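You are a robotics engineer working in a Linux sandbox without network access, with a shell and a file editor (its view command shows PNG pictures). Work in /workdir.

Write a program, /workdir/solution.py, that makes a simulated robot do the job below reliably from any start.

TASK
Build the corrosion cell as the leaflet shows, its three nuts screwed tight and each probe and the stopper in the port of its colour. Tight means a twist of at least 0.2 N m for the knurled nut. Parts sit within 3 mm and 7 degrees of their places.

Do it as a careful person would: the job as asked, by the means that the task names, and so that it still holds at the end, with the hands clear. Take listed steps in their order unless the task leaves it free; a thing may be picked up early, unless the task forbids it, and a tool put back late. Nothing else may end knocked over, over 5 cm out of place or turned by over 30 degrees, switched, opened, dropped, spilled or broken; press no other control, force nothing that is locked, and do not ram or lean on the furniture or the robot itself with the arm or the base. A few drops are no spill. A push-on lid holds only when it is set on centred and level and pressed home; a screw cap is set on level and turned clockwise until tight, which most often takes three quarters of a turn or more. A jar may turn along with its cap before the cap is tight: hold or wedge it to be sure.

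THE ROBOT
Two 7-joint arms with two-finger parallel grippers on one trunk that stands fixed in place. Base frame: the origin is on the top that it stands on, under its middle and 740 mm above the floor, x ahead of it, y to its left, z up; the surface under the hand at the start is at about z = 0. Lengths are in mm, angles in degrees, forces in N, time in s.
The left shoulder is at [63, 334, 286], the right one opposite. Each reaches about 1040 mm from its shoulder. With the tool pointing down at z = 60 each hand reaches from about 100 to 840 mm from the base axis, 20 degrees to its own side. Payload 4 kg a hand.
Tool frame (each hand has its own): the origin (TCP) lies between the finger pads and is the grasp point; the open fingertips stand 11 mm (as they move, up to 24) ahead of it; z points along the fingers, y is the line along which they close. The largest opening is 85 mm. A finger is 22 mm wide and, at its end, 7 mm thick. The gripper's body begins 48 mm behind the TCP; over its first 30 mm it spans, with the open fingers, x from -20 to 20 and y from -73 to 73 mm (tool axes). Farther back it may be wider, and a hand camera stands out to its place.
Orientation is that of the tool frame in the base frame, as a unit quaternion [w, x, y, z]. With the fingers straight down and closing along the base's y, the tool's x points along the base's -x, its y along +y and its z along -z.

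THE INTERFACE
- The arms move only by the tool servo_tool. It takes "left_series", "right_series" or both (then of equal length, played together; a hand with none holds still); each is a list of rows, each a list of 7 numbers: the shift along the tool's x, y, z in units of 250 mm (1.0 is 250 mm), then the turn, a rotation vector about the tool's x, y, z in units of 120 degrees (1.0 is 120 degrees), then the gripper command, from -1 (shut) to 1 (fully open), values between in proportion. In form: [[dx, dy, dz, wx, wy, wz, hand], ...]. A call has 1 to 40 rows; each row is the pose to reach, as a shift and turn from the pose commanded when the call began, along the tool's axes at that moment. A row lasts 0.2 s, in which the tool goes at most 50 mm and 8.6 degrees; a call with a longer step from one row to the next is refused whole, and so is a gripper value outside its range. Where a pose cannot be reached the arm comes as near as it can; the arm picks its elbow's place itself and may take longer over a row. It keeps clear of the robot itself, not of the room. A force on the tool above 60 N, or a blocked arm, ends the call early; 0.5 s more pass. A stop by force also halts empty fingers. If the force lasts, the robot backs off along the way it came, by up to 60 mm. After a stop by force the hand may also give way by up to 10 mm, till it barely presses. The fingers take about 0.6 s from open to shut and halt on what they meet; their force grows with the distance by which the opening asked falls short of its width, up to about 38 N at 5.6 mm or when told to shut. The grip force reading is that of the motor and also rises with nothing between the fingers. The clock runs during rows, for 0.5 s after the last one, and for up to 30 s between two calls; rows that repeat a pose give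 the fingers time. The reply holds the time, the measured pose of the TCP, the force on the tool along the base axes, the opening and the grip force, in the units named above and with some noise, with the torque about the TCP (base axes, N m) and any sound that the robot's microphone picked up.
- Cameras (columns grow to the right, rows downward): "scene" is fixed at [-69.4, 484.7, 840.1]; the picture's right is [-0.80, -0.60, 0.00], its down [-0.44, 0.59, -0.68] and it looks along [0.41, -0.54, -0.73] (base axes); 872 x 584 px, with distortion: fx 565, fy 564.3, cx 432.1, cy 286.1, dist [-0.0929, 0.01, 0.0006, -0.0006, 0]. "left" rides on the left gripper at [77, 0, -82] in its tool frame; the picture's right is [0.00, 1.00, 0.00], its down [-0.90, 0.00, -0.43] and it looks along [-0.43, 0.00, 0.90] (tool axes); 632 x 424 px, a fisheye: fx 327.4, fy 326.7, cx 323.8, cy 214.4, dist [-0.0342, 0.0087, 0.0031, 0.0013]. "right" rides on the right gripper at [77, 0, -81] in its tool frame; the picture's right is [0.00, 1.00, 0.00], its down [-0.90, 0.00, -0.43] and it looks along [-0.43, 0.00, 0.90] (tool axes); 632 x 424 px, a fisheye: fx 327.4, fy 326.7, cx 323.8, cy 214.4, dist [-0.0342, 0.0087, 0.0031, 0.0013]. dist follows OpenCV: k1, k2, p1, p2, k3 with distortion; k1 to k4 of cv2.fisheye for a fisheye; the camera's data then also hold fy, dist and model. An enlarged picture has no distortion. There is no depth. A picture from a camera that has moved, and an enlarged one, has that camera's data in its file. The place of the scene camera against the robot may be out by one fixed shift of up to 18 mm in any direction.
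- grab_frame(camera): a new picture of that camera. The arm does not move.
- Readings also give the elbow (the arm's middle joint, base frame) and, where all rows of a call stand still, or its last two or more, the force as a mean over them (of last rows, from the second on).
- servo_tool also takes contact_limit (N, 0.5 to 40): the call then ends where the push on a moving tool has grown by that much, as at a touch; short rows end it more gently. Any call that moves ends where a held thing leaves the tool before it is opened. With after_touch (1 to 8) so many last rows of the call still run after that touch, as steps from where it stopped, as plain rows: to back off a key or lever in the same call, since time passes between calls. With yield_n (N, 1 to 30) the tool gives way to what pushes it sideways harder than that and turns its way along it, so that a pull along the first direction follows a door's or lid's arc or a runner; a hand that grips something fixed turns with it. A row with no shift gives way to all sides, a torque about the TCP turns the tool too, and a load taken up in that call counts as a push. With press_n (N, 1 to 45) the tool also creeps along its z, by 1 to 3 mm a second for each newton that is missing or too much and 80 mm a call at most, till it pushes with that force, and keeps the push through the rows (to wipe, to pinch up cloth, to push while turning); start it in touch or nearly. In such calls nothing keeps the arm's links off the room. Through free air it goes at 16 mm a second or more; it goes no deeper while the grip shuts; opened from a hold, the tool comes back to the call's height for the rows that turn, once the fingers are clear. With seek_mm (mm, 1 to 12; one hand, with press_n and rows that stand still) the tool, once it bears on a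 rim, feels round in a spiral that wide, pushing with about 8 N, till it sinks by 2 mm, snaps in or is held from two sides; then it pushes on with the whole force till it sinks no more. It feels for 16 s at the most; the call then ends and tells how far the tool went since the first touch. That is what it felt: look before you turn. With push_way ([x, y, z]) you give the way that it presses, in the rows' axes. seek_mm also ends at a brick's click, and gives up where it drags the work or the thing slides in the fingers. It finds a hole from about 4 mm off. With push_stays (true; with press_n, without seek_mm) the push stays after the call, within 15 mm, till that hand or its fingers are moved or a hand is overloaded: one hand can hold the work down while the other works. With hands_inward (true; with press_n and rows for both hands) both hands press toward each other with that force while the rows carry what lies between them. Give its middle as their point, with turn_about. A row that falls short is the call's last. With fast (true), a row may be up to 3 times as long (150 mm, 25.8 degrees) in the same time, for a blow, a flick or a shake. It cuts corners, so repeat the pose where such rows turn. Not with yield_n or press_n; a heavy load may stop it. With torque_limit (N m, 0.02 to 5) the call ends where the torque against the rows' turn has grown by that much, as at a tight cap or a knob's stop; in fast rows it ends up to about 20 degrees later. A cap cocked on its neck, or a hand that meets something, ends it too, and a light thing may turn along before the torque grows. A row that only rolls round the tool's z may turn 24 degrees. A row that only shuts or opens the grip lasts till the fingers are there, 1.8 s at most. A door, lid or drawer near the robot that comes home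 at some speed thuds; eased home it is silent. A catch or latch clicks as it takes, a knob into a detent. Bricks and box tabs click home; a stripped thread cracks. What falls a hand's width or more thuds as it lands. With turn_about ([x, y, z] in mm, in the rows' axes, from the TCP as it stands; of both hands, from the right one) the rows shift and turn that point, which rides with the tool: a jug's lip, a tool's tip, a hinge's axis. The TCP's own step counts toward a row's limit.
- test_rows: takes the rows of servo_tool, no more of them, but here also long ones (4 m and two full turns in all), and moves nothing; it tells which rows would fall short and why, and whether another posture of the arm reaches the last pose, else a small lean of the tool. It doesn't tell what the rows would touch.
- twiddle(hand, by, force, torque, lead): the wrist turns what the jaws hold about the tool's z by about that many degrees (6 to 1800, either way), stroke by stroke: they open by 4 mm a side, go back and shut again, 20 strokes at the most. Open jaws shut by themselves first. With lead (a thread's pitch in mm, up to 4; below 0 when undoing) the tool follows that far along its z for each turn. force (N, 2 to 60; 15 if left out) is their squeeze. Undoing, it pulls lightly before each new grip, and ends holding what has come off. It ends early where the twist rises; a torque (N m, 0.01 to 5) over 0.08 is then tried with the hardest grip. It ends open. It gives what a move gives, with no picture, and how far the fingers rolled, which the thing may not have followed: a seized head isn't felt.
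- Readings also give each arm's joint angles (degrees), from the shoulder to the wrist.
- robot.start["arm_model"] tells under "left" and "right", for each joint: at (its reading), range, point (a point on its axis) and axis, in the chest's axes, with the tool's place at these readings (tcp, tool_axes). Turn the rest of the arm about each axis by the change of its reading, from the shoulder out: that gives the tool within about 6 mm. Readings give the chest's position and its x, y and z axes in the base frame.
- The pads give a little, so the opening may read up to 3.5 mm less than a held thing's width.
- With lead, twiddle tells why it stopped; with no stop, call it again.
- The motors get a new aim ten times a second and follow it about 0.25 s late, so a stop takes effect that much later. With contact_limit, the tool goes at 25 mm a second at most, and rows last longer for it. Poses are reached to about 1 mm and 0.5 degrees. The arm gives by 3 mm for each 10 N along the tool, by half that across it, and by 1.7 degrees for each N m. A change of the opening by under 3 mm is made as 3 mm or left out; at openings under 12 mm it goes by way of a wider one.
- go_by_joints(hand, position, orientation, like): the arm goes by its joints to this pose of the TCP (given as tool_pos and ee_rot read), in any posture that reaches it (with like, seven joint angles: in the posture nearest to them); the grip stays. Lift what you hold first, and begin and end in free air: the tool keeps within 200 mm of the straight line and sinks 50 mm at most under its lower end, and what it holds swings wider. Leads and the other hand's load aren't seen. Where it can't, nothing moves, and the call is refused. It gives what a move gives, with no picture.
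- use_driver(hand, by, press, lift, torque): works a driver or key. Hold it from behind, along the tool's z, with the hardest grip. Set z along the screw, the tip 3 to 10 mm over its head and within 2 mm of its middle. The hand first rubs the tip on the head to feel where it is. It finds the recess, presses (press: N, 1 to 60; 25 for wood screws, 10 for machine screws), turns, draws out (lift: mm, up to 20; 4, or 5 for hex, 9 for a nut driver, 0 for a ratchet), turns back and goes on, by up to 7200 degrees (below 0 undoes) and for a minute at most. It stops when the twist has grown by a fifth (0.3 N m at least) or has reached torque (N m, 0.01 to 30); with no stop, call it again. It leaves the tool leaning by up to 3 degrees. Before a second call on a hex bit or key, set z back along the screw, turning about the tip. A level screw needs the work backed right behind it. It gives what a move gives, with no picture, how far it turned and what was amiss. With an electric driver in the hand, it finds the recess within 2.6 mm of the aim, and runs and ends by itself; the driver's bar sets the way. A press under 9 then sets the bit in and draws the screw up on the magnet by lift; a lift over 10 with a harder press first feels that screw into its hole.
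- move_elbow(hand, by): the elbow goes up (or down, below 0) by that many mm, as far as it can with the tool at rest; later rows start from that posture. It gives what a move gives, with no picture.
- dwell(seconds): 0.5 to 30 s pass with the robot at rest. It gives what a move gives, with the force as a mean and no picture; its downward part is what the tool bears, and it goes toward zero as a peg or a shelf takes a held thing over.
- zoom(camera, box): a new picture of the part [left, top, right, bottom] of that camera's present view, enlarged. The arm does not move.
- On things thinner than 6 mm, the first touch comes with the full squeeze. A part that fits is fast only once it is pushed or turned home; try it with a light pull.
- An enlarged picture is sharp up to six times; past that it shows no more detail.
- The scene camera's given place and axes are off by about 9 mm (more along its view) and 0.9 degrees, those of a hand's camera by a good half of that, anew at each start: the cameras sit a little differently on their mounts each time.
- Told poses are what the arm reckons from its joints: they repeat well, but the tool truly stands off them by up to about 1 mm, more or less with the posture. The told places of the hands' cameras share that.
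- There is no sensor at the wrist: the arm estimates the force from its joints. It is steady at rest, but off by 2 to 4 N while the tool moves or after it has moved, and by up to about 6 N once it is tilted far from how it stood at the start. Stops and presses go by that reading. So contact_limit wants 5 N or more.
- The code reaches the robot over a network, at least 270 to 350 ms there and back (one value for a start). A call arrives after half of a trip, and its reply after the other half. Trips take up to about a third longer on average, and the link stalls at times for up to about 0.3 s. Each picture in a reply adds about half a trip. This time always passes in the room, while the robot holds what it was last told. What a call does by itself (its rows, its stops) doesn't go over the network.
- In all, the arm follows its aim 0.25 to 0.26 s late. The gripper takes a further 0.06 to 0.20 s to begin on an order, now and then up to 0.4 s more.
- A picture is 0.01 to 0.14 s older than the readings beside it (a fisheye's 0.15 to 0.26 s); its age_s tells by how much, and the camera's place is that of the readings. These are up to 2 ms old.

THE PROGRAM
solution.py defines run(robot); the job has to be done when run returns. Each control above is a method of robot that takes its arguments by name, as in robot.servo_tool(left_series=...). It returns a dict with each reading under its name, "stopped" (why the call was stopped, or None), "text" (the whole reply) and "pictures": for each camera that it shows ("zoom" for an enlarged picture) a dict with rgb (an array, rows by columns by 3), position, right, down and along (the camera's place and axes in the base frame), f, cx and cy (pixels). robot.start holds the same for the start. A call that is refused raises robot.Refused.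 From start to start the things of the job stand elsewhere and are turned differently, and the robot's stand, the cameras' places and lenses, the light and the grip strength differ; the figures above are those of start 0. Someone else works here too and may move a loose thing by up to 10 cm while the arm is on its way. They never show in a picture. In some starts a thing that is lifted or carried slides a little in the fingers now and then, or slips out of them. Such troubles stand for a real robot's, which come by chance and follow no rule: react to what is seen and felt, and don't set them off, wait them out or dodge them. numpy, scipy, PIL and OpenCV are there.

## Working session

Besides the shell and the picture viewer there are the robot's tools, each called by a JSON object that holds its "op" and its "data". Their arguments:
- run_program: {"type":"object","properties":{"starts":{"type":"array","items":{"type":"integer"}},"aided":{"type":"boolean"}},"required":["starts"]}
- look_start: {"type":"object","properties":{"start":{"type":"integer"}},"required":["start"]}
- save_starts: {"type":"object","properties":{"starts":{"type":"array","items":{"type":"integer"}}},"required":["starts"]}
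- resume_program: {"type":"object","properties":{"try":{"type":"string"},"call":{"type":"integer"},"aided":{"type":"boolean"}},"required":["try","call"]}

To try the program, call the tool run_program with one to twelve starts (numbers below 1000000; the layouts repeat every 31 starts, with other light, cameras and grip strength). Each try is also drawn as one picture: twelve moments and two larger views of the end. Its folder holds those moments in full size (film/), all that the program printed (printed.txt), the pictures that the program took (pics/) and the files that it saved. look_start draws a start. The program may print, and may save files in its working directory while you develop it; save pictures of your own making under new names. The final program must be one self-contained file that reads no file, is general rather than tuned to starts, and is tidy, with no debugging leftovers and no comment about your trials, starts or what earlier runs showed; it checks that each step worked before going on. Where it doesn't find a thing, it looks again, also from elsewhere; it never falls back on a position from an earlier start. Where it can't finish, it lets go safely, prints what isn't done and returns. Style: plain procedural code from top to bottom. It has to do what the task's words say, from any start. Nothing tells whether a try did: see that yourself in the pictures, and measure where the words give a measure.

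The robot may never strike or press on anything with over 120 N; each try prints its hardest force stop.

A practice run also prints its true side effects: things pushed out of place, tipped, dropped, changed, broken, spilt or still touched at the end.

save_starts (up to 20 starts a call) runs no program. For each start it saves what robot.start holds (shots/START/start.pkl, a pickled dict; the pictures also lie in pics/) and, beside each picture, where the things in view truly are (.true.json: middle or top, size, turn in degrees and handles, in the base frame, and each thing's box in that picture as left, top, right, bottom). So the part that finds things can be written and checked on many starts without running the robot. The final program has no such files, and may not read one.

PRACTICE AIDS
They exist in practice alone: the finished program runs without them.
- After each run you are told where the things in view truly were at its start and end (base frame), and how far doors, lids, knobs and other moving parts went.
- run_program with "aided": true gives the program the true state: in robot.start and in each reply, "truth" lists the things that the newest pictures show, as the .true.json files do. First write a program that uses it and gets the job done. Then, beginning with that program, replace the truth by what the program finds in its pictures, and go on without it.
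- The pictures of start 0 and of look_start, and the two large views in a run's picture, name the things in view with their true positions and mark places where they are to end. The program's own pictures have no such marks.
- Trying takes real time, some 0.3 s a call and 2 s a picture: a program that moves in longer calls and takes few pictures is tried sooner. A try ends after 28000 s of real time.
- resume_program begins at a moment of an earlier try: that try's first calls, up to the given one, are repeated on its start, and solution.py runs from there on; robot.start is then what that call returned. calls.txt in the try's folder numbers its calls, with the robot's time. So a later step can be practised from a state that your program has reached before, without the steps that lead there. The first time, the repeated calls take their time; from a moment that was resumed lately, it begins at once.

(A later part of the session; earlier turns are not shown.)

{"op": "run_program", "data": {"starts": [279,280,282,284,286,288,290,293,295,297], "aided": true}}

```text
start 279: the program ran to its end; ended at 1467 s after 566 calls; force stops 0; side effects: none; picture: runs/049_start279/film.png
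truly, at the start (base frame, mm): cell base middle [326.0, -121.0, 61.0], turned 25.0 degrees; polished sample disc middle [212.0, 123.0, 7.0], turned 100.0 degrees; masking cap middle [154.0, -48.0, 6.0], turned -12.0 degrees; cell tube middle [312.0, 328.0, 40.0], turned 136.0 degrees; cell lid middle [358.0, 111.0, 15.0], turned -6.0 degrees; graphite electrode middle [408.0, -304.0, 84.0], turned -168.0 degrees; graphite electrode middle [378.0, -413.0, 84.0], turned -168.0 degrees; gas tube middle [368.0, -364.0, 82.0], turned -168.0 degrees; temperature probe middle [429.0, -402.0, 88.0], turned -168.0 degrees; port stopper middle [357.0, -315.0, 105.0], turned -168.0 degrees; reference electrode middle [419.0, -353.0, 72.0], turned -168.0 degrees; knurled nut middle [115.0, -154.0, 8.0], turned -13.0 degrees; knurled nut middle [254.0, -298.0, 8.0], turned 35.0 degrees; knurled nut middle [145.0, -401.0, 8.0], turned 45.0 degrees; leaflet middle [609.0, -209.0, 133.0], turned -89.0 degrees; electrode holder middle [393.0, -359.0, 50.0], turned -78.0 degrees
truly, at the end (base frame, mm): cell base middle [326.0, -121.0, 61.0], turned 25.0 degrees; polished sample disc middle [325.0, -121.0, 21.0], turned 139.0 degrees; masking cap middle [324.0, -121.0, 25.0], turned -94.0 degrees; cell tube middle [326.0, -121.0, 54.0], turned 95.0 degrees; cell lid middle [288.0, -204.0, 97.0], turned -63.0 degrees; graphite electrode middle [408.0, -304.0, 84.0], turned -168.0 degrees; graphite electrode middle [378.0, -413.0, 84.0], turned -168.0 degrees; gas tube middle [368.0, -364.0, 82.0], turned -168.0 degrees; temperature probe middle [429.0, -402.0, 88.0], turned -168.0 degrees; port stopper middle [357.0, -315.0, 105.0], turned -168.0 degrees; reference electrode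 middle [419.0, -353.0, 72.0], turned -168.0 degrees; knurled nut middle [115.0, -154.0, 8.0], turned -13.0 degrees; knurled nut middle [254.0, -298.0, 8.0], turned 35.0 degrees; knurled nut middle [145.0, -401.0, 8.0], turned 45.0 degrees; electrode holder middle [393.0, -359.0, 50.0], turned -78.0 degrees; steel coupon middle [308.0, -865.0, 116.0], turned -89.0 degrees
ok disc 94
cap cell: found [363.0, -38.0, 20.0] 180 0.89 true [([363.0, -38.0, 20.0], 180)]; ok cap 331
found [225.0, 364.0, 40.0] 0 0.53 true [([224.0, 364.0, 40.0], 0)]; tube cell: found [322.0, -174.0, 63.0] 10 0.65 true [([322.0, -174.0, 63.0], 10)]; ok tube 349
lid cell: FAILED lid the lid is nowhere to be seen

start 280: the program ran to its end; ended at 2279 s after 942 calls; force stops 0; side effects: none; picture: runs/049_start280/film.png
truly, at the start (base frame, mm): cell base middle [324.0, 163.0, 61.0], turned -23.0 degrees; polished sample disc middle [254.0, 546.0, 7.0], turned -86.0 degrees; masking cap middle [108.0, 520.0, 6.0], turned 48.0 degrees; cell tube middle [224.0, 366.0, 40.0], turned -55.0 degrees; cell lid middle [454.0, 487.0, 15.0], turned -54.0 degrees; graphite electrode middle [311.0, -36.0, 84.0], turned -149.0 degrees; graphite electrode middle [318.0, -148.0, 84.0], turned -149.0 degrees; gas tube middle [293.0, -105.0, 82.0], turned -149.0 degrees; temperature probe middle [363.0, -121.0, 88.0], turned -149.0 degrees; port stopper middle [267.0, -63.0, 105.0], turned -149.0 degrees; reference electrode middle [337.0, -78.0, 72.0], turned -149.0 degrees; knurled nut middle [168.0, 222.0, 8.0], turned 26.0 degrees; knurled nut middle [466.0, 66.0, 8.0], turned -97.0 degrees; knurled nut middle [115.0, 2.0, 8.0], turned 29.0 degrees; leaflet middle [604.0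, 85.0, 133.0], turned -90.0 degrees; electrode holder middle [315.0, -92.0, 50.0], turned -59.0 degrees
truly, at the end (base frame, mm): cell base middle [324.0, 163.0, 61.0], turned -23.0 degrees; masking cap middle [323.0, 162.0, 25.0], turned 98.0 degrees; cell tube middle [325.0, 163.0, 54.0], turned 35.0 degrees; cell lid middle [327.0, 170.0, 109.0], turned -23.0 degrees; graphite electrode middle [311.0, -36.0, 84.0], turned -149.0 degrees; graphite electrode middle [318.0, -148.0, 84.0], turned -149.0 degrees; gas tube middle [293.0, -105.0, 82.0], turned -149.0 degrees; temperature probe middle [363.0, -121.0, 88.0], turned -149.0 degrees; port stopper middle [267.0, -63.0, 105.0], turned -149.0 degrees; reference electrode middle [337.0, -78.0, 72.0], turned -149.0 degrees; knurled nut middle [351.0, 227.0, 118.0], turned 115.0 degrees; knurled nut middle [255.0, 166.0, 118.0], turned 5.0 degrees; knurled nut middle [115.0, 2.0, 8.0], turned 29.0 degrees; steel coupon middle [309.0, -565.0, 116.0], turned -89.0 degrees; steel coupon middle [370.0, -564.0, 116.0], turned -91.0 degrees; steel coupon middle [249.0, -564.0, 116.0], turned -89.0 degrees
ok disc 87
cap cell: found [232.0, 241.0, 6.0] 180 0.96 true [([232.0, 241.0, 6.0], 180)]; found [162.0, -149.0, 6.0] 180 0.93 true [([161.0, -148.0, 6.0], 180)]; found [91.0, -93.0, 6.0] 180 0.93 true [([90.0, -92.0, 6.0], 180)]; ok cap 841
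tube cell: found [324.0, 157.0, 58.0] 7 0.41 true [([323.0, 159.0, 58.0], 5)]; ok tube 256
lid cell: found [338.0, 175.0, 130.0] 16 0.88 true [([339.0, 183.0, 131.0], 17)]; ok lid 270
first nut cell: found [346.0, 205.0, 112.0] 0 0.70 true [([344.0, 205.0, 112.0], 0)]; ok first nut 250
second nut cell: found [247.0, 117.0, 22.0] 0 0.77 true [([247.0, 116.0, 22.0], 0)]; ok second nut 410

start 282: the program ran to its end; ended at 1266 s after 547 calls; force stops 0; side effects: none; picture: runs/049_start282/film.png
truly, at the start (base frame, mm): cell base middle [295.0, -236.0, 61.0], turned -72.0 degrees; polished sample disc middle [261.0, 159.0, 7.0], turned 77.0 degrees; masking cap middle [358.0, 117.0, 6.0], turned 12.0 degrees; cell tube middle [152.0, -1.0, 40.0], turned -7.0 degrees; cell lid middle [536.0, 61.0, 15.0], turned -54.0 degrees; graphite electrode middle [303.0, -404.0, 84.0], turned -170.0 degrees; graphite electrode middle [270.0, -512.0, 84.0], turned -170.0 degrees; gas tube middle [261.0, -463.0, 82.0], turned -170.0 degrees; temperature probe middle [321.0, -503.0, 88.0], turned -170.0 degrees; port stopper middle [252.0, -413.0, 105.0], turned -170.0 degrees; reference electrode middle [312.0, -453.0, 72.0], turned -170.0 degrees; knurled nut middle [98.0, -463.0, 8.0], turned 102.0 degrees; knurled nut middle [440.0, -338.0, 8.0], turned 79.0 degrees; knurled nut middle [93.0, -220.0, 8.0], turned -69.0 degrees; electrode holder middle [287.0, -458.0, 50.0], turned -80.0 degrees; leaflet middle [601.0, -324.0, 133.0], turned -90.0 degrees
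truly, at the end (base frame, mm): cell base middle [295.0, -236.0, 61.0], turned -72.0 degrees; polished sample disc middle [296.0, -236.0, 21.0], turned 76.0 degrees; masking cap middle [272.0, -343.0, 16.0], turned -38.0 degrees; cell tube middle [295.0, -236.0, 54.0], turned 12.0 degrees; cell lid middle [303.0, -232.0, 109.0], turned -72.0 degrees; graphite electrode middle [303.0, -404.0, 84.0], turned -170.0 degrees; graphite electrode middle [270.0, -512.0, 84.0], turned -170.0 degrees; gas tube middle [261.0, -463.0, 82.0], turned -170.0 degrees; temperature probe middle [321.0, -503.0, 88.0], turned -170.0 degrees; port stopper middle [252.0, -413.0, 105.0], turned -170.0 degrees; reference electrode middle [312.0, -453.0, 72.0], turned -170.0 degrees; knurled nut middle [252.0, -182.0, 118.0], turned -155.0 degrees; knurled nut middle [360.0, -214.0, 118.0], turned 153.0 degrees; knurled nut middle [93.0, -220.0, 8.0], turned -69.0 degrees; electrode holder middle [287.0, -458.0, 50.0], turned -80.0 degrees; leaflet middle [601.0, -324.0, 133.0], turned -90.0 degrees
ok disc 83
cap cell: found [272.0, -342.0, 18.0] 25 0.80 true [([272.0, -343.0, 16.0], 25)]; FAILED cap no grip reaches the cap
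tube cell: found [260.0, -248.0, 61.0] 9 0.45 true [([258.0, -248.0, 61.0], 8)]; ok tube 236
lid cell: found [299.0, -242.0, 136.0] 0 0.99 true [([307.0, -240.0, 136.0], 0)]; ok lid 175
first nut cell: found [344.0, -213.0, 112.0] 0 0.77 true [([344.0, -213.0, 112.0], 0)]; ok first nut 160
second nut cell: found [176.0, -151.0, 8.0] 0 0.91 true [([175.0, -152.0, 8.0], 0)]; ok second nut 230

start 284: the program ran to its end; ended at 1456 s after 647 calls; force stops 0; side effects: none; picture: runs/049_start284/film.png
truly, at the start (base frame, mm): cell base middle [296.0, 93.0, 61.0], turned -89.0 degrees; polished sample disc middle [362.0, 513.0, 7.0], turned 15.0 degrees; masking cap middle [242.0, 495.0, 6.0], turned 146.0 degrees; cell tube middle [43.0, 150.0, 40.0], turned 179.0 degrees; cell lid middle [505.0, 346.0, 15.0], turned 108.0 degrees; graphite electrode middle [344.0, -56.0, 84.0], turned -177.0 degrees; graphite electrode middle [297.0, -158.0, 84.0], turned -177.0 degrees; gas tube middle [295.0, -108.0, 82.0], turned -177.0 degrees; temperature probe middle [349.0, -156.0, 88.0], turned -177.0 degrees; port stopper middle [292.0, -58.0, 105.0], turned -177.0 degrees; reference electrode middle [347.0, -106.0, 72.0], turned -177.0 degrees; knurled nut middle [219.0, -221.0, 8.0], turned 27.0 degrees; knurled nut middle [442.0, 38.0, 8.0], turned 91.0 degrees; knurled nut middle [194.0, -58.0, 8.0], turned -141.0 degrees; leaflet middle [595.0, -74.0, 133.0], turned -87.0 degrees; electrode holder middle [321.0, -107.0, 50.0], turned -87.0 degrees
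truly, at the end (base frame, mm): cell base middle [297.0, 93.0, 61.0], turned -89.0 degrees; masking cap middle [297.0, 93.0, 25.0], turned -156.0 degrees; cell tube middle [297.0, 92.0, 54.0], turned 162.0 degrees; cell lid middle [305.0, 93.0, 109.0], turned -90.0 degrees; graphite electrode middle [344.0, -56.0, 84.0], turned -177.0 degrees; graphite electrode middle [297.0, -158.0, 84.0], turned -177.0 degrees; gas tube middle [295.0, -108.0, 82.0], turned -177.0 degrees; temperature probe middle [349.0, -156.0, 88.0], turned -177.0 degrees; port stopper middle [292.0, -58.0, 105.0], turned -177.0 degrees; reference electrode middle [347.0, -106.0, 72.0], turned -177.0 degrees; knurled nut middle [272.0, 157.0, 118.0], turned 130.0 degrees; knurled nut middle [442.0, 38.0, 8.0], turned 91.0 degrees; knurled nut middle [366.0, 93.0, 118.0], turned -14.0 degrees; steel coupon middle [309.0, -665.0, 116.0], turned -89.0 degrees; steel coupon middle [370.0, -664.0, 116.0], turned -91.0 degrees; electrode holder middle [321.0, -107.0, 50.0], turned -87.0 degrees
ok disc 84
cap cell: found [195.0, 66.0, 15.0] 160 0.90 true [([195.0, 66.0, 14.0], 160)]; ok cap 418
tube cell: found [297.0, 93.0, 54.0] 0 0.57 true [([297.0, 93.0, 54.0], 0)]; ok tube 167
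lid cell: found [319.0, 95.0, 129.0] 16 0.96 true [([327.0, 95.0, 131.0], 16)]; ok lid 271
first nut cell: found [352.0, 67.0, 112.0] 0 0.79 true [([352.0, 67.0, 112.0], 0)]; ok first nut 173
second nut cell: found [278.0, 125.0, 112.0] 0 0.77 true [([278.0, 125.0, 112.0], 0)]; ok second nut 181

start 286: the program ran to its end; ended at 2189 s after 935 calls; force stops 0; side effects: none; picture: runs/049_start286/film.png
truly, at the start (base frame, mm): cell base middle [341.0, 172.0, 61.0], turned 155.0 degrees; polished sample disc middle [126.0, 410.0, 7.0], turned -115.0 degrees; masking cap middle [291.0, 446.0, 6.0], turned 26.0 degrees; cell tube middle [59.0, 137.0, 40.0], turned 75.0 degrees; cell lid middle [522.0, 450.0, 15.0], turned 53.0 degrees; graphite electrode middle [316.0, -64.0, 84.0], turned -166.0 degrees; graphite electrode middle [289.0, -174.0, 84.0], turned -166.0 degrees; gas tube middle [277.0, -125.0, 82.0], turned -166.0 degrees; temperature probe middle [340.0, -162.0, 88.0], turned -166.0 degrees; port stopper middle [266.0, -77.0, 105.0], turned -166.0 degrees; reference electrode middle [328.0, -113.0, 72.0], turned -166.0 degrees; knurled nut middle [438.0, -37.0, 8.0], turned 63.0 degrees; knurled nut middle [174.0, -9.0, 8.0], turned -77.0 degrees; knurled nut middle [129.0, -129.0, 8.0], turned -100.0 degrees; electrode holder middle [303.0, -119.0, 50.0], turned -76.0 degrees; leaflet middle [588.0, -28.0, 133.0], turned -84.0 degrees
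truly, at the end (base frame, mm): cell base middle [341.0, 172.0, 61.0], turned 155.0 degrees; polished sample disc middle [340.0, 173.0, 21.0], turned -135.0 degrees; masking cap middle [340.0, 172.0, 25.0], turned 144.0 degrees; cell tube middle [341.0, 172.0, 54.0], turned -17.0 degrees; cell lid middle [337.0, 165.0, 109.0], turned 155.0 degrees; graphite electrode middle [316.0, -64.0, 84.0], turned -166.0 degrees; graphite electrode middle [289.0, -174.0, 84.0], turned -166.0 degrees; gas tube middle [277.0, -125.0, 82.0], turned -166.0 degrees; temperature probe middle [340.0, -162.0, 88.0], turned -166.0 degrees; port stopper middle [266.0, -77.0, 105.0], turned -166.0 degrees; reference electrode middle [328.0, -113.0, 72.0], turned -166.0 degrees; knurled nut middle [409.0, 166.0, 118.0], turned 2.0 degrees; knurled nut middle [311.0, 110.0, 118.0], turned -103.0 degrees; knurled nut middle [129.0, -129.0, 8.0], turned -100.0 degrees; leaflet middle [588.0, -28.0, 133.0], turned -84.0 degrees; electrode holder middle [303.0, -119.0, 50.0], turned -76.0 degrees
ok disc 141
cap cell: found [419.0, 205.0, 23.0] 173 0.87 true [([419.0, 206.0, 23.0], 173)]; found [427.0, -122.0, 26.0] 90 0.86 true [([427.0, -122.0, 26.0], 90)]; ok cap 461
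tube cell: found [348.0, 203.0, 62.0] 9 0.54 true [([348.0, 204.0, 62.0], 9)]; ok tube 238
lid cell: found [346.0, 162.0, 136.0] 0 0.94 true [([343.0, 155.0, 136.0], 0)]; ok lid 194
first nut cell: found [315.0, 154.0, 112.0] 180 0.74 true [([315.0, 154.0, 112.0], 180)]; found [18.0, 108.0, 9.0] 179 0.84 true []; found [144.0, 165.0, 8.0] 180 0.83 true []; ok first nut 701
second nut cell: found [399.0, 179.0, 115.0] 20 0.71 true [([399.0, 179.0, 114.0], 25)]; ok second nut 294

start 288: the program ran to its end; ended at 2259 s after 960 calls; force stops 0; side effects: none; picture: runs/049_start288/film.png
truly, at the start (base frame, mm): cell base middle [283.0, -1.0, 61.0], turned 177.0 degrees; polished sample disc middle [233.0, 148.0, 7.0], turned -86.0 degrees; masking cap middle [131.0, 138.0, 6.0], turned -67.0 degrees; cell tube middle [331.0, 264.0, 40.0], turned -22.0 degrees; cell lid middle [524.0, 249.0, 15.0], turned 91.0 degrees; graphite electrode middle [387.0, -218.0, 84.0], turned 176.0 degrees; graphite electrode middle [329.0, -315.0, 84.0], turned 176.0 degrees; gas tube middle [332.0, -265.0, 82.0], turned 176.0 degrees; temperature probe middle [381.0, -318.0, 88.0], turned 176.0 degrees; port stopper middle [335.0, -215.0, 105.0], turned 176.0 degrees; reference electrode middle [384.0, -268.0, 72.0], turned 176.0 degrees; knurled nut middle [405.0, 146.0, 8.0], turned -27.0 degrees; knurled nut middle [426.0, -98.0, 8.0], turned 134.0 degrees; knurled nut middle [249.0, -317.0, 8.0], turned 72.0 degrees; electrode holder middle [358.0, -267.0, 50.0], turned -94.0 degrees; leaflet middle [564.0, -104.0, 133.0], turned -88.0 degrees
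truly, at the end (base frame, mm): cell base middle [283.0, -1.0, 61.0], turned 177.0 degrees; masking cap middle [283.0, -1.0, 25.0], turned 5.0 degrees; cell tube middle [284.0, -1.0, 54.0], turned -83.0 degrees; cell lid middle [282.0, -10.0, 109.0], turned 177.0 degrees; graphite electrode middle [387.0, -218.0, 84.0], turned 176.0 degrees; graphite electrode middle [329.0, -315.0, 84.0], turned 176.0 degrees; gas tube middle [332.0, -265.0, 82.0], turned 176.0 degrees; temperature probe middle [381.0, -318.0, 88.0], turned 176.0 degrees; port stopper middle [335.0, -215.0, 105.0], turned 176.0 degrees; reference electrode middle [384.0, -268.0, 72.0], turned 176.0 degrees; knurled nut middle [406.0, 146.0, 8.0], turned -29.0 degrees; knurled nut middle [280.0, -70.0, 118.0], turned 3.0 degrees; knurled nut middle [349.0, 19.0, 118.0], turned -89.0 degrees; leaflet middle [564.0, -104.0, 133.0], turned -88.0 degrees; electrode holder middle [358.0, -267.0, 50.0], turned -94.0 degrees
ok disc 85
found [186.0, 160.0, 6.0] 0 0.95 true [([186.0, 160.0, 6.0], 0)]; cap cell: found [403.0, -9.0, 6.0] 180 0.96 true [([403.0, -9.0, 6.0], 180)]; ok cap 509
tube cell: found [281.0, -2.0, 61.0] 1 0.46 true [([279.0, -2.0, 58.0], 5)]; ok tube 179
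lid cell: found [276.0, -19.0, 130.0] 16 0.92 true [([276.0, -26.0, 131.0], 16)]; ok lid 272
found [426.0, -98.0, 8.0] 0 0.91 true [([426.0, -98.0, 8.0], 0)]; first nut cell: found [389.0, -132.0, 8.0] 180 0.84 true [([389.0, -132.0, 8.0], 180)]; found [364.0, 344.0, 8.0] 180 0.81 true [([363.0, 345.0, 8.0], 180)]; ok first nut 679
second nut cell: found [388.0, 166.0, 8.0] 180 0.80 true [([388.0, 167.0, 8.0], 180)]; ok second nut 372

start 290: the program ran to its end; ended at 1385 s after 591 calls; force stops 0; side effects: none; picture: runs/049_start290/film.png
truly, at the start (base frame, mm): cell base middle [235.0, 211.0, 61.0], turned -66.0 degrees; polished sample disc middle [276.0, 564.0, 7.0], turned -126.0 degrees; masking cap middle [320.0, 381.0, 6.0], turned -164.0 degrees; cell tube middle [137.0, 534.0, 40.0], turned -91.0 degrees; cell lid middle [487.0, 392.0, 15.0], turned -76.0 degrees; graphite electrode middle [318.0, 22.0, 84.0], turned 158.0 degrees; graphite electrode middle [232.0, -51.0, 84.0], turned 158.0 degrees; gas tube middle [251.0, -5.0, 82.0], turned 158.0 degrees; temperature probe middle [281.0, -70.0, 88.0], turned 158.0 degrees; port stopper middle [270.0, 42.0, 105.0], turned 158.0 degrees; reference electrode middle [299.0, -24.0, 72.0], turned 158.0 degrees; knurled nut middle [371.0, -158.0, 8.0], turned -123.0 degrees; knurled nut middle [205.0, -171.0, 8.0], turned -27.0 degrees; knurled nut middle [99.0, -127.0, 8.0], turned -120.0 degrees; electrode holder middle [275.0, -14.0, 50.0], turned -112.0 degrees; leaflet middle [596.0, -20.0, 133.0], turned -86.0 degrees
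truly, at the end (base frame, mm): cell base middle [235.0, 211.0, 61.0], turned -66.0 degrees; polished sample disc middle [235.0, 212.0, 21.0], turned -156.0 degrees; masking cap middle [235.0, 211.0, 25.0], turned -104.0 degrees; cell tube middle [235.0, 211.0, 54.0], turned 75.0 degrees; cell lid middle [458.0, 402.0, 15.0], turned -79.0 degrees; graphite electrode middle [318.0, 22.0, 84.0], turned 158.0 degrees; graphite electrode middle [232.0, -51.0, 84.0], turned 158.0 degrees; gas tube middle [251.0, -5.0, 82.0], turned 158.0 degrees; temperature probe middle [281.0, -70.0, 88.0], turned 158.0 degrees; port stopper middle [270.0, 42.0, 105.0], turned 158.0 degrees; reference electrode middle [299.0, -24.0, 72.0], turned 158.0 degrees; knurled nut middle [371.0, -158.0, 8.0], turned -123.0 degrees; knurled nut middle [205.0, -171.0, 8.0], turned -27.0 degrees; knurled nut middle [99.0, -127.0, 8.0], turned -120.0 degrees; steel coupon middle [309.0, -615.0, 116.0], turned -89.0 degrees; steel coupon middle [370.0, -614.0, 116.0], turned -91.0 degrees
ok disc 137
cap cell: found [248.0, 303.0, 20.0] 180 0.91 true [([249.0, 303.0, 20.0], 180)]; found [412.0, -62.0, 26.0] 90 0.91 true [([412.0, -61.0, 26.0], 90)]; ok cap 641
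tube cell: found [244.0, 212.0, 55.0] 2 0.38 true [([241.0, 213.0, 59.0], 5)]; ok tube 247
lid cell: found [272.0, 223.0, 128.0] 17 0.72 true [([279.0, 227.0, 130.0], 17)]; FAILED lid no grip reaches the lid

start 293: the program ran to its end; ended at 1837 s after 809 calls; force stops 0; side effects: none; picture: runs/049_start293/film.png
truly, at the start (base frame, mm): cell base middle [277.0, -112.0, 61.0], turned 7.0 degrees; polished sample disc middle [120.0, 202.0, 7.0], turned 41.0 degrees; masking cap middle [199.0, 203.0, 6.0], turned -114.0 degrees; cell tube middle [124.0, 74.0, 40.0], turned 7.0 degrees; cell lid middle [373.0, 123.0, 15.0], turned -104.0 degrees; graphite electrode middle [363.0, -347.0, 84.0], turned 180.0 degrees; graphite electrode middle [311.0, -447.0, 84.0], turned 180.0 degrees; gas tube middle [311.0, -397.0, 82.0], turned 180.0 degrees; temperature probe middle [363.0, -447.0, 88.0], turned 180.0 degrees; port stopper middle [311.0, -347.0, 105.0], turned 180.0 degrees; reference electrode middle [363.0, -397.0, 72.0], turned 180.0 degrees; knurled nut middle [446.0, -398.0, 8.0], turned 94.0 degrees; knurled nut middle [214.0, -360.0, 8.0], turned -14.0 degrees; knurled nut middle [141.0, -214.0, 8.0], turned 68.0 degrees; electrode holder middle [337.0, -397.0, 50.0], turned -90.0 degrees; leaflet middle [612.0, -223.0, 133.0], turned -91.0 degrees
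truly, at the end (base frame, mm): cell base middle [277.0, -112.0, 61.0], turned 7.0 degrees; masking cap middle [276.0, -113.0, 25.0], turned -97.0 degrees; cell tube middle [277.0, -112.0, 54.0], turned -34.0 degrees; cell lid middle [276.0, -103.0, 109.0], turned 7.0 degrees; graphite electrode middle [363.0, -347.0, 84.0], turned 180.0 degrees; graphite electrode middle [311.0, -447.0, 84.0], turned 180.0 degrees; gas tube middle [311.0, -397.0, 82.0], turned 180.0 degrees; temperature probe middle [363.0, -447.0, 88.0], turned 180.0 degrees; port stopper middle [311.0, -347.0, 105.0], turned 180.0 degrees; reference electrode middle [363.0, -397.0, 72.0], turned 180.0 degrees; knurled nut middle [446.0, -398.0, 8.0], turned 94.0 degrees; knurled nut middle [268.0, -44.0, 118.0], turned 77.0 degrees; knurled nut middle [215.0, -143.0, 118.0], turned 164.0 degrees; electrode holder middle [337.0, -397.0, 50.0], turned -90.0 degrees; leaflet middle [612.0, -223.0, 133.0], turned -91.0 degrees; steel coupon middle [308.0, -865.0, 116.0], turned -89.0 degrees
ok disc 101
cap cell: found [270.0, -100.0, 30.0] 21 0.82 true [([270.0, -100.0, 29.0], 22)]; ok cap 235
found [59.0, 124.0, 40.0] 0 0.54 true [([59.0, 124.0, 40.0], 0)]; tube cell: found [275.0, -129.0, 61.0] 9 0.43 true [([276.0, -127.0, 60.0], 6)]; ok tube 341
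lid cell: found [296.0, -123.0, 128.0] 16 0.80 true [([294.0, -115.0, 129.0], 16)]; ok lid 271
first nut cell: found [332.0, 254.0, 15.0] 90 0.76 true [([332.0, 254.0, 14.0], 90)]; ok first nut 374
second nut cell: found [151.0, -181.0, 8.0] 180 0.77 true [([151.0, -182.0, 8.0], 180)]; ok second nut 351

start 295: the program ran to its end; ended at 2163 s after 898 calls; force stops 0; side effects: none; picture: runs/049_start295/film.png
truly, at the start (base frame, mm): cell base middle [299.0, 10.0, 61.0], turned -88.0 degrees; polished sample disc middle [109.0, 104.0, 7.0], turned 85.0 degrees; masking cap middle [205.0, 435.0, 6.0], turned -82.0 degrees; cell tube middle [232.0, 262.0, 40.0], turned -166.0 degrees; cell lid middle [454.0, 276.0, 15.0], turned -126.0 degrees; graphite electrode middle [374.0, -140.0, 84.0], turned 177.0 degrees; graphite electrode middle [317.0, -237.0, 84.0], turned 177.0 degrees; gas tube middle [319.0, -187.0, 82.0], turned 177.0 degrees; temperature probe middle [369.0, -240.0, 88.0], turned 177.0 degrees; port stopper middle [322.0, -137.0, 105.0], turned 177.0 degrees; reference electrode middle [371.0, -190.0, 72.0], turned 177.0 degrees; knurled nut middle [387.0, -347.0, 8.0], turned 19.0 degrees; knurled nut middle [251.0, -328.0, 8.0], turned -80.0 degrees; knurled nut middle [459.0, -14.0, 8.0], turned -171.0 degrees; leaflet middle [604.0, -74.0, 133.0], turned -88.0 degrees; electrode holder middle [345.0, -189.0, 50.0], turned -93.0 degrees
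truly, at the end (base frame, mm): cell base middle [299.0, 10.0, 61.0], turned -88.0 degrees; polished sample disc middle [299.0, 10.0, 21.0], turned 45.0 degrees; masking cap middle [299.0, 9.0, 25.0], turned -108.0 degrees; cell tube middle [299.0, 9.0, 54.0], turned 79.0 degrees; cell lid middle [300.0, 29.0, 136.0], turned -86.0 degrees; graphite electrode middle [374.0, -140.0, 84.0], turned 177.0 degrees; graphite electrode middle [317.0, -237.0, 84.0], turned 177.0 degrees; gas tube middle [319.0, -187.0, 82.0], turned 177.0 degrees; temperature probe middle [369.0, -240.0, 88.0], turned 177.0 degrees; port stopper middle [322.0, -137.0, 105.0], turned 177.0 degrees; reference electrode middle [371.0, -190.0, 72.0], turned 177.0 degrees; knurled nut middle [387.0, -347.0, 8.0], turned 19.0 degrees; knurled nut middle [251.0, -328.0, 8.0], turned -80.0 degrees; knurled nut middle [459.0, -14.0, 8.0], turned -171.0 degrees; steel coupon middle [309.0, -715.0, 116.0], turned -89.0 degrees; steel coupon middle [370.0, -714.0, 116.0], turned -91.0 degrees
ok disc 87
found [226.0, -119.0, 6.0] 1 0.93 true [([226.0, -119.0, 6.0], 0)]; cap cell: found [274.0, 6.0, 30.0] 19 0.91 true [([274.0, 6.0, 28.0], 20)]; found [270.0, 25.0, 29.0] 19 0.95 true [([270.0, 24.0, 28.0], 19)]; ok cap 561
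found [307.0, 225.0, 59.0] 90 0.37 true [([309.0, 229.0, 55.0], 90)]; found [230.0, 225.0, 55.0] 90 0.46 true [([231.0, 225.0, 55.0], 90)]; found [230.0, 221.0, 55.0] 90 0.46 true [([231.0, 221.0, 55.0], 90)]; found [230.0, 221.0, 55.0] 90 0.46 true [([231.0, 221.0, 55.0], 90)]; found [230.0, 221.0, 55.0] 90 0.46 true [([231.0, 221.0, 55.0], 90)]; tube cell: found [298.0, 10.0, 54.0] 0 0.61 true [([299.0, 10.0, 54.0], 180)]; ok tube 902
lid cell: found [288.0, 26.0, 128.0] 16 0.94 true [([297.0, 26.0, 129.0], 16)]; found [291.0, 28.0, 136.0] 0 0.93 true [([300.0, 29.0, 136.0], 0)]; FAILED lid the base is nowhere to be seen

start 297: the program ran to its end; ended at 1158 s after 481 calls; force stops 0; side effects: none; picture: runs/049_start297/film.png
truly, at the start (base frame, mm): cell base middle [338.0, -136.0, 61.0], turned 137.0 degrees; polished sample disc middle [115.0, -37.0, 7.0], turned 118.0 degrees; masking cap middle [-55.0, -71.0, 6.0], turned -42.0 degrees; cell tube middle [61.0, -143.0, 40.0], turned 113.0 degrees; cell lid middle [194.0, 108.0, 15.0], turned 79.0 degrees; graphite electrode middle [472.0, -254.0, 84.0], turned -144.0 degrees; graphite electrode middle [488.0, -365.0, 84.0], turned -144.0 degrees; gas tube middle [459.0, -325.0, 82.0], turned -144.0 degrees; temperature probe middle [530.0, -335.0, 88.0], turned -144.0 degrees; port stopper middle [430.0, -284.0, 105.0], turned -144.0 degrees; reference electrode middle [501.0, -295.0, 72.0], turned -144.0 degrees; knurled nut middle [426.0, -451.0, 8.0], turned -132.0 degrees; knurled nut middle [242.0, -264.0, 8.0], turned -40.0 degrees; knurled nut middle [517.0, -203.0, 8.0], turned -51.0 degrees; leaflet middle [586.0, -40.0, 133.0], turned -47.0 degrees; electrode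 holder middle [480.0, -310.0, 50.0], turned -54.0 degrees
truly, at the end (base frame, mm): cell base middle [338.0, -136.0, 61.0], turned 137.0 degrees; polished sample disc middle [338.0, -137.0, 21.0], turned 167.0 degrees; masking cap middle [338.0, -136.0, 25.0], turned 102.0 degrees; cell tube middle [338.0, -136.0, 54.0], turned 129.0 degrees; cell lid middle [160.0, 14.0, 15.0], turned 12.0 degrees; graphite electrode middle [472.0, -254.0, 84.0], turned -144.0 degrees; graphite electrode middle [488.0, -365.0, 84.0], turned -144.0 degrees; gas tube middle [459.0, -325.0, 82.0], turned -144.0 degrees; temperature probe middle [530.0, -335.0, 88.0], turned -144.0 degrees; port stopper middle [430.0, -284.0, 105.0], turned -144.0 degrees; reference electrode middle [501.0, -295.0, 72.0], turned -144.0 degrees; knurled nut middle [426.0, -451.0, 8.0], turned -132.0 degrees; knurled nut middle [242.0, -264.0, 8.0], turned -40.0 degrees; knurled nut middle [517.0, -203.0, 8.0], turned -51.0 degrees
ok disc 139
cap cell: found [353.0, -89.0, 26.0] 11 0.87 true [([353.0, -89.0, 26.0], 12)]; ok cap 284
tube cell: found [339.0, -136.0, 54.0] 0 0.61 true [([338.0, -136.0, 54.0], 0)]; ok tube 166
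lid cell: FAILED lid the lid is nowhere to be seen
```

```bash
cd /workdir; wc -l src/*.py; ls runs | tail -15
```

```text
  209 src/p0_head.py
  169 src/p1_motion.py
  377 src/p2_plan.py
  325 src/p3_camera.py
  415 src/p4_find.py
  458 src/p5_task.py
 1953 total
048_start288
048_start290
048_start293
048_start295
048_start297
049_start279
049_start280
049_start282
049_start284
049_start286
049_start288
049_start290
049_start293
049_start295
049_start297
```

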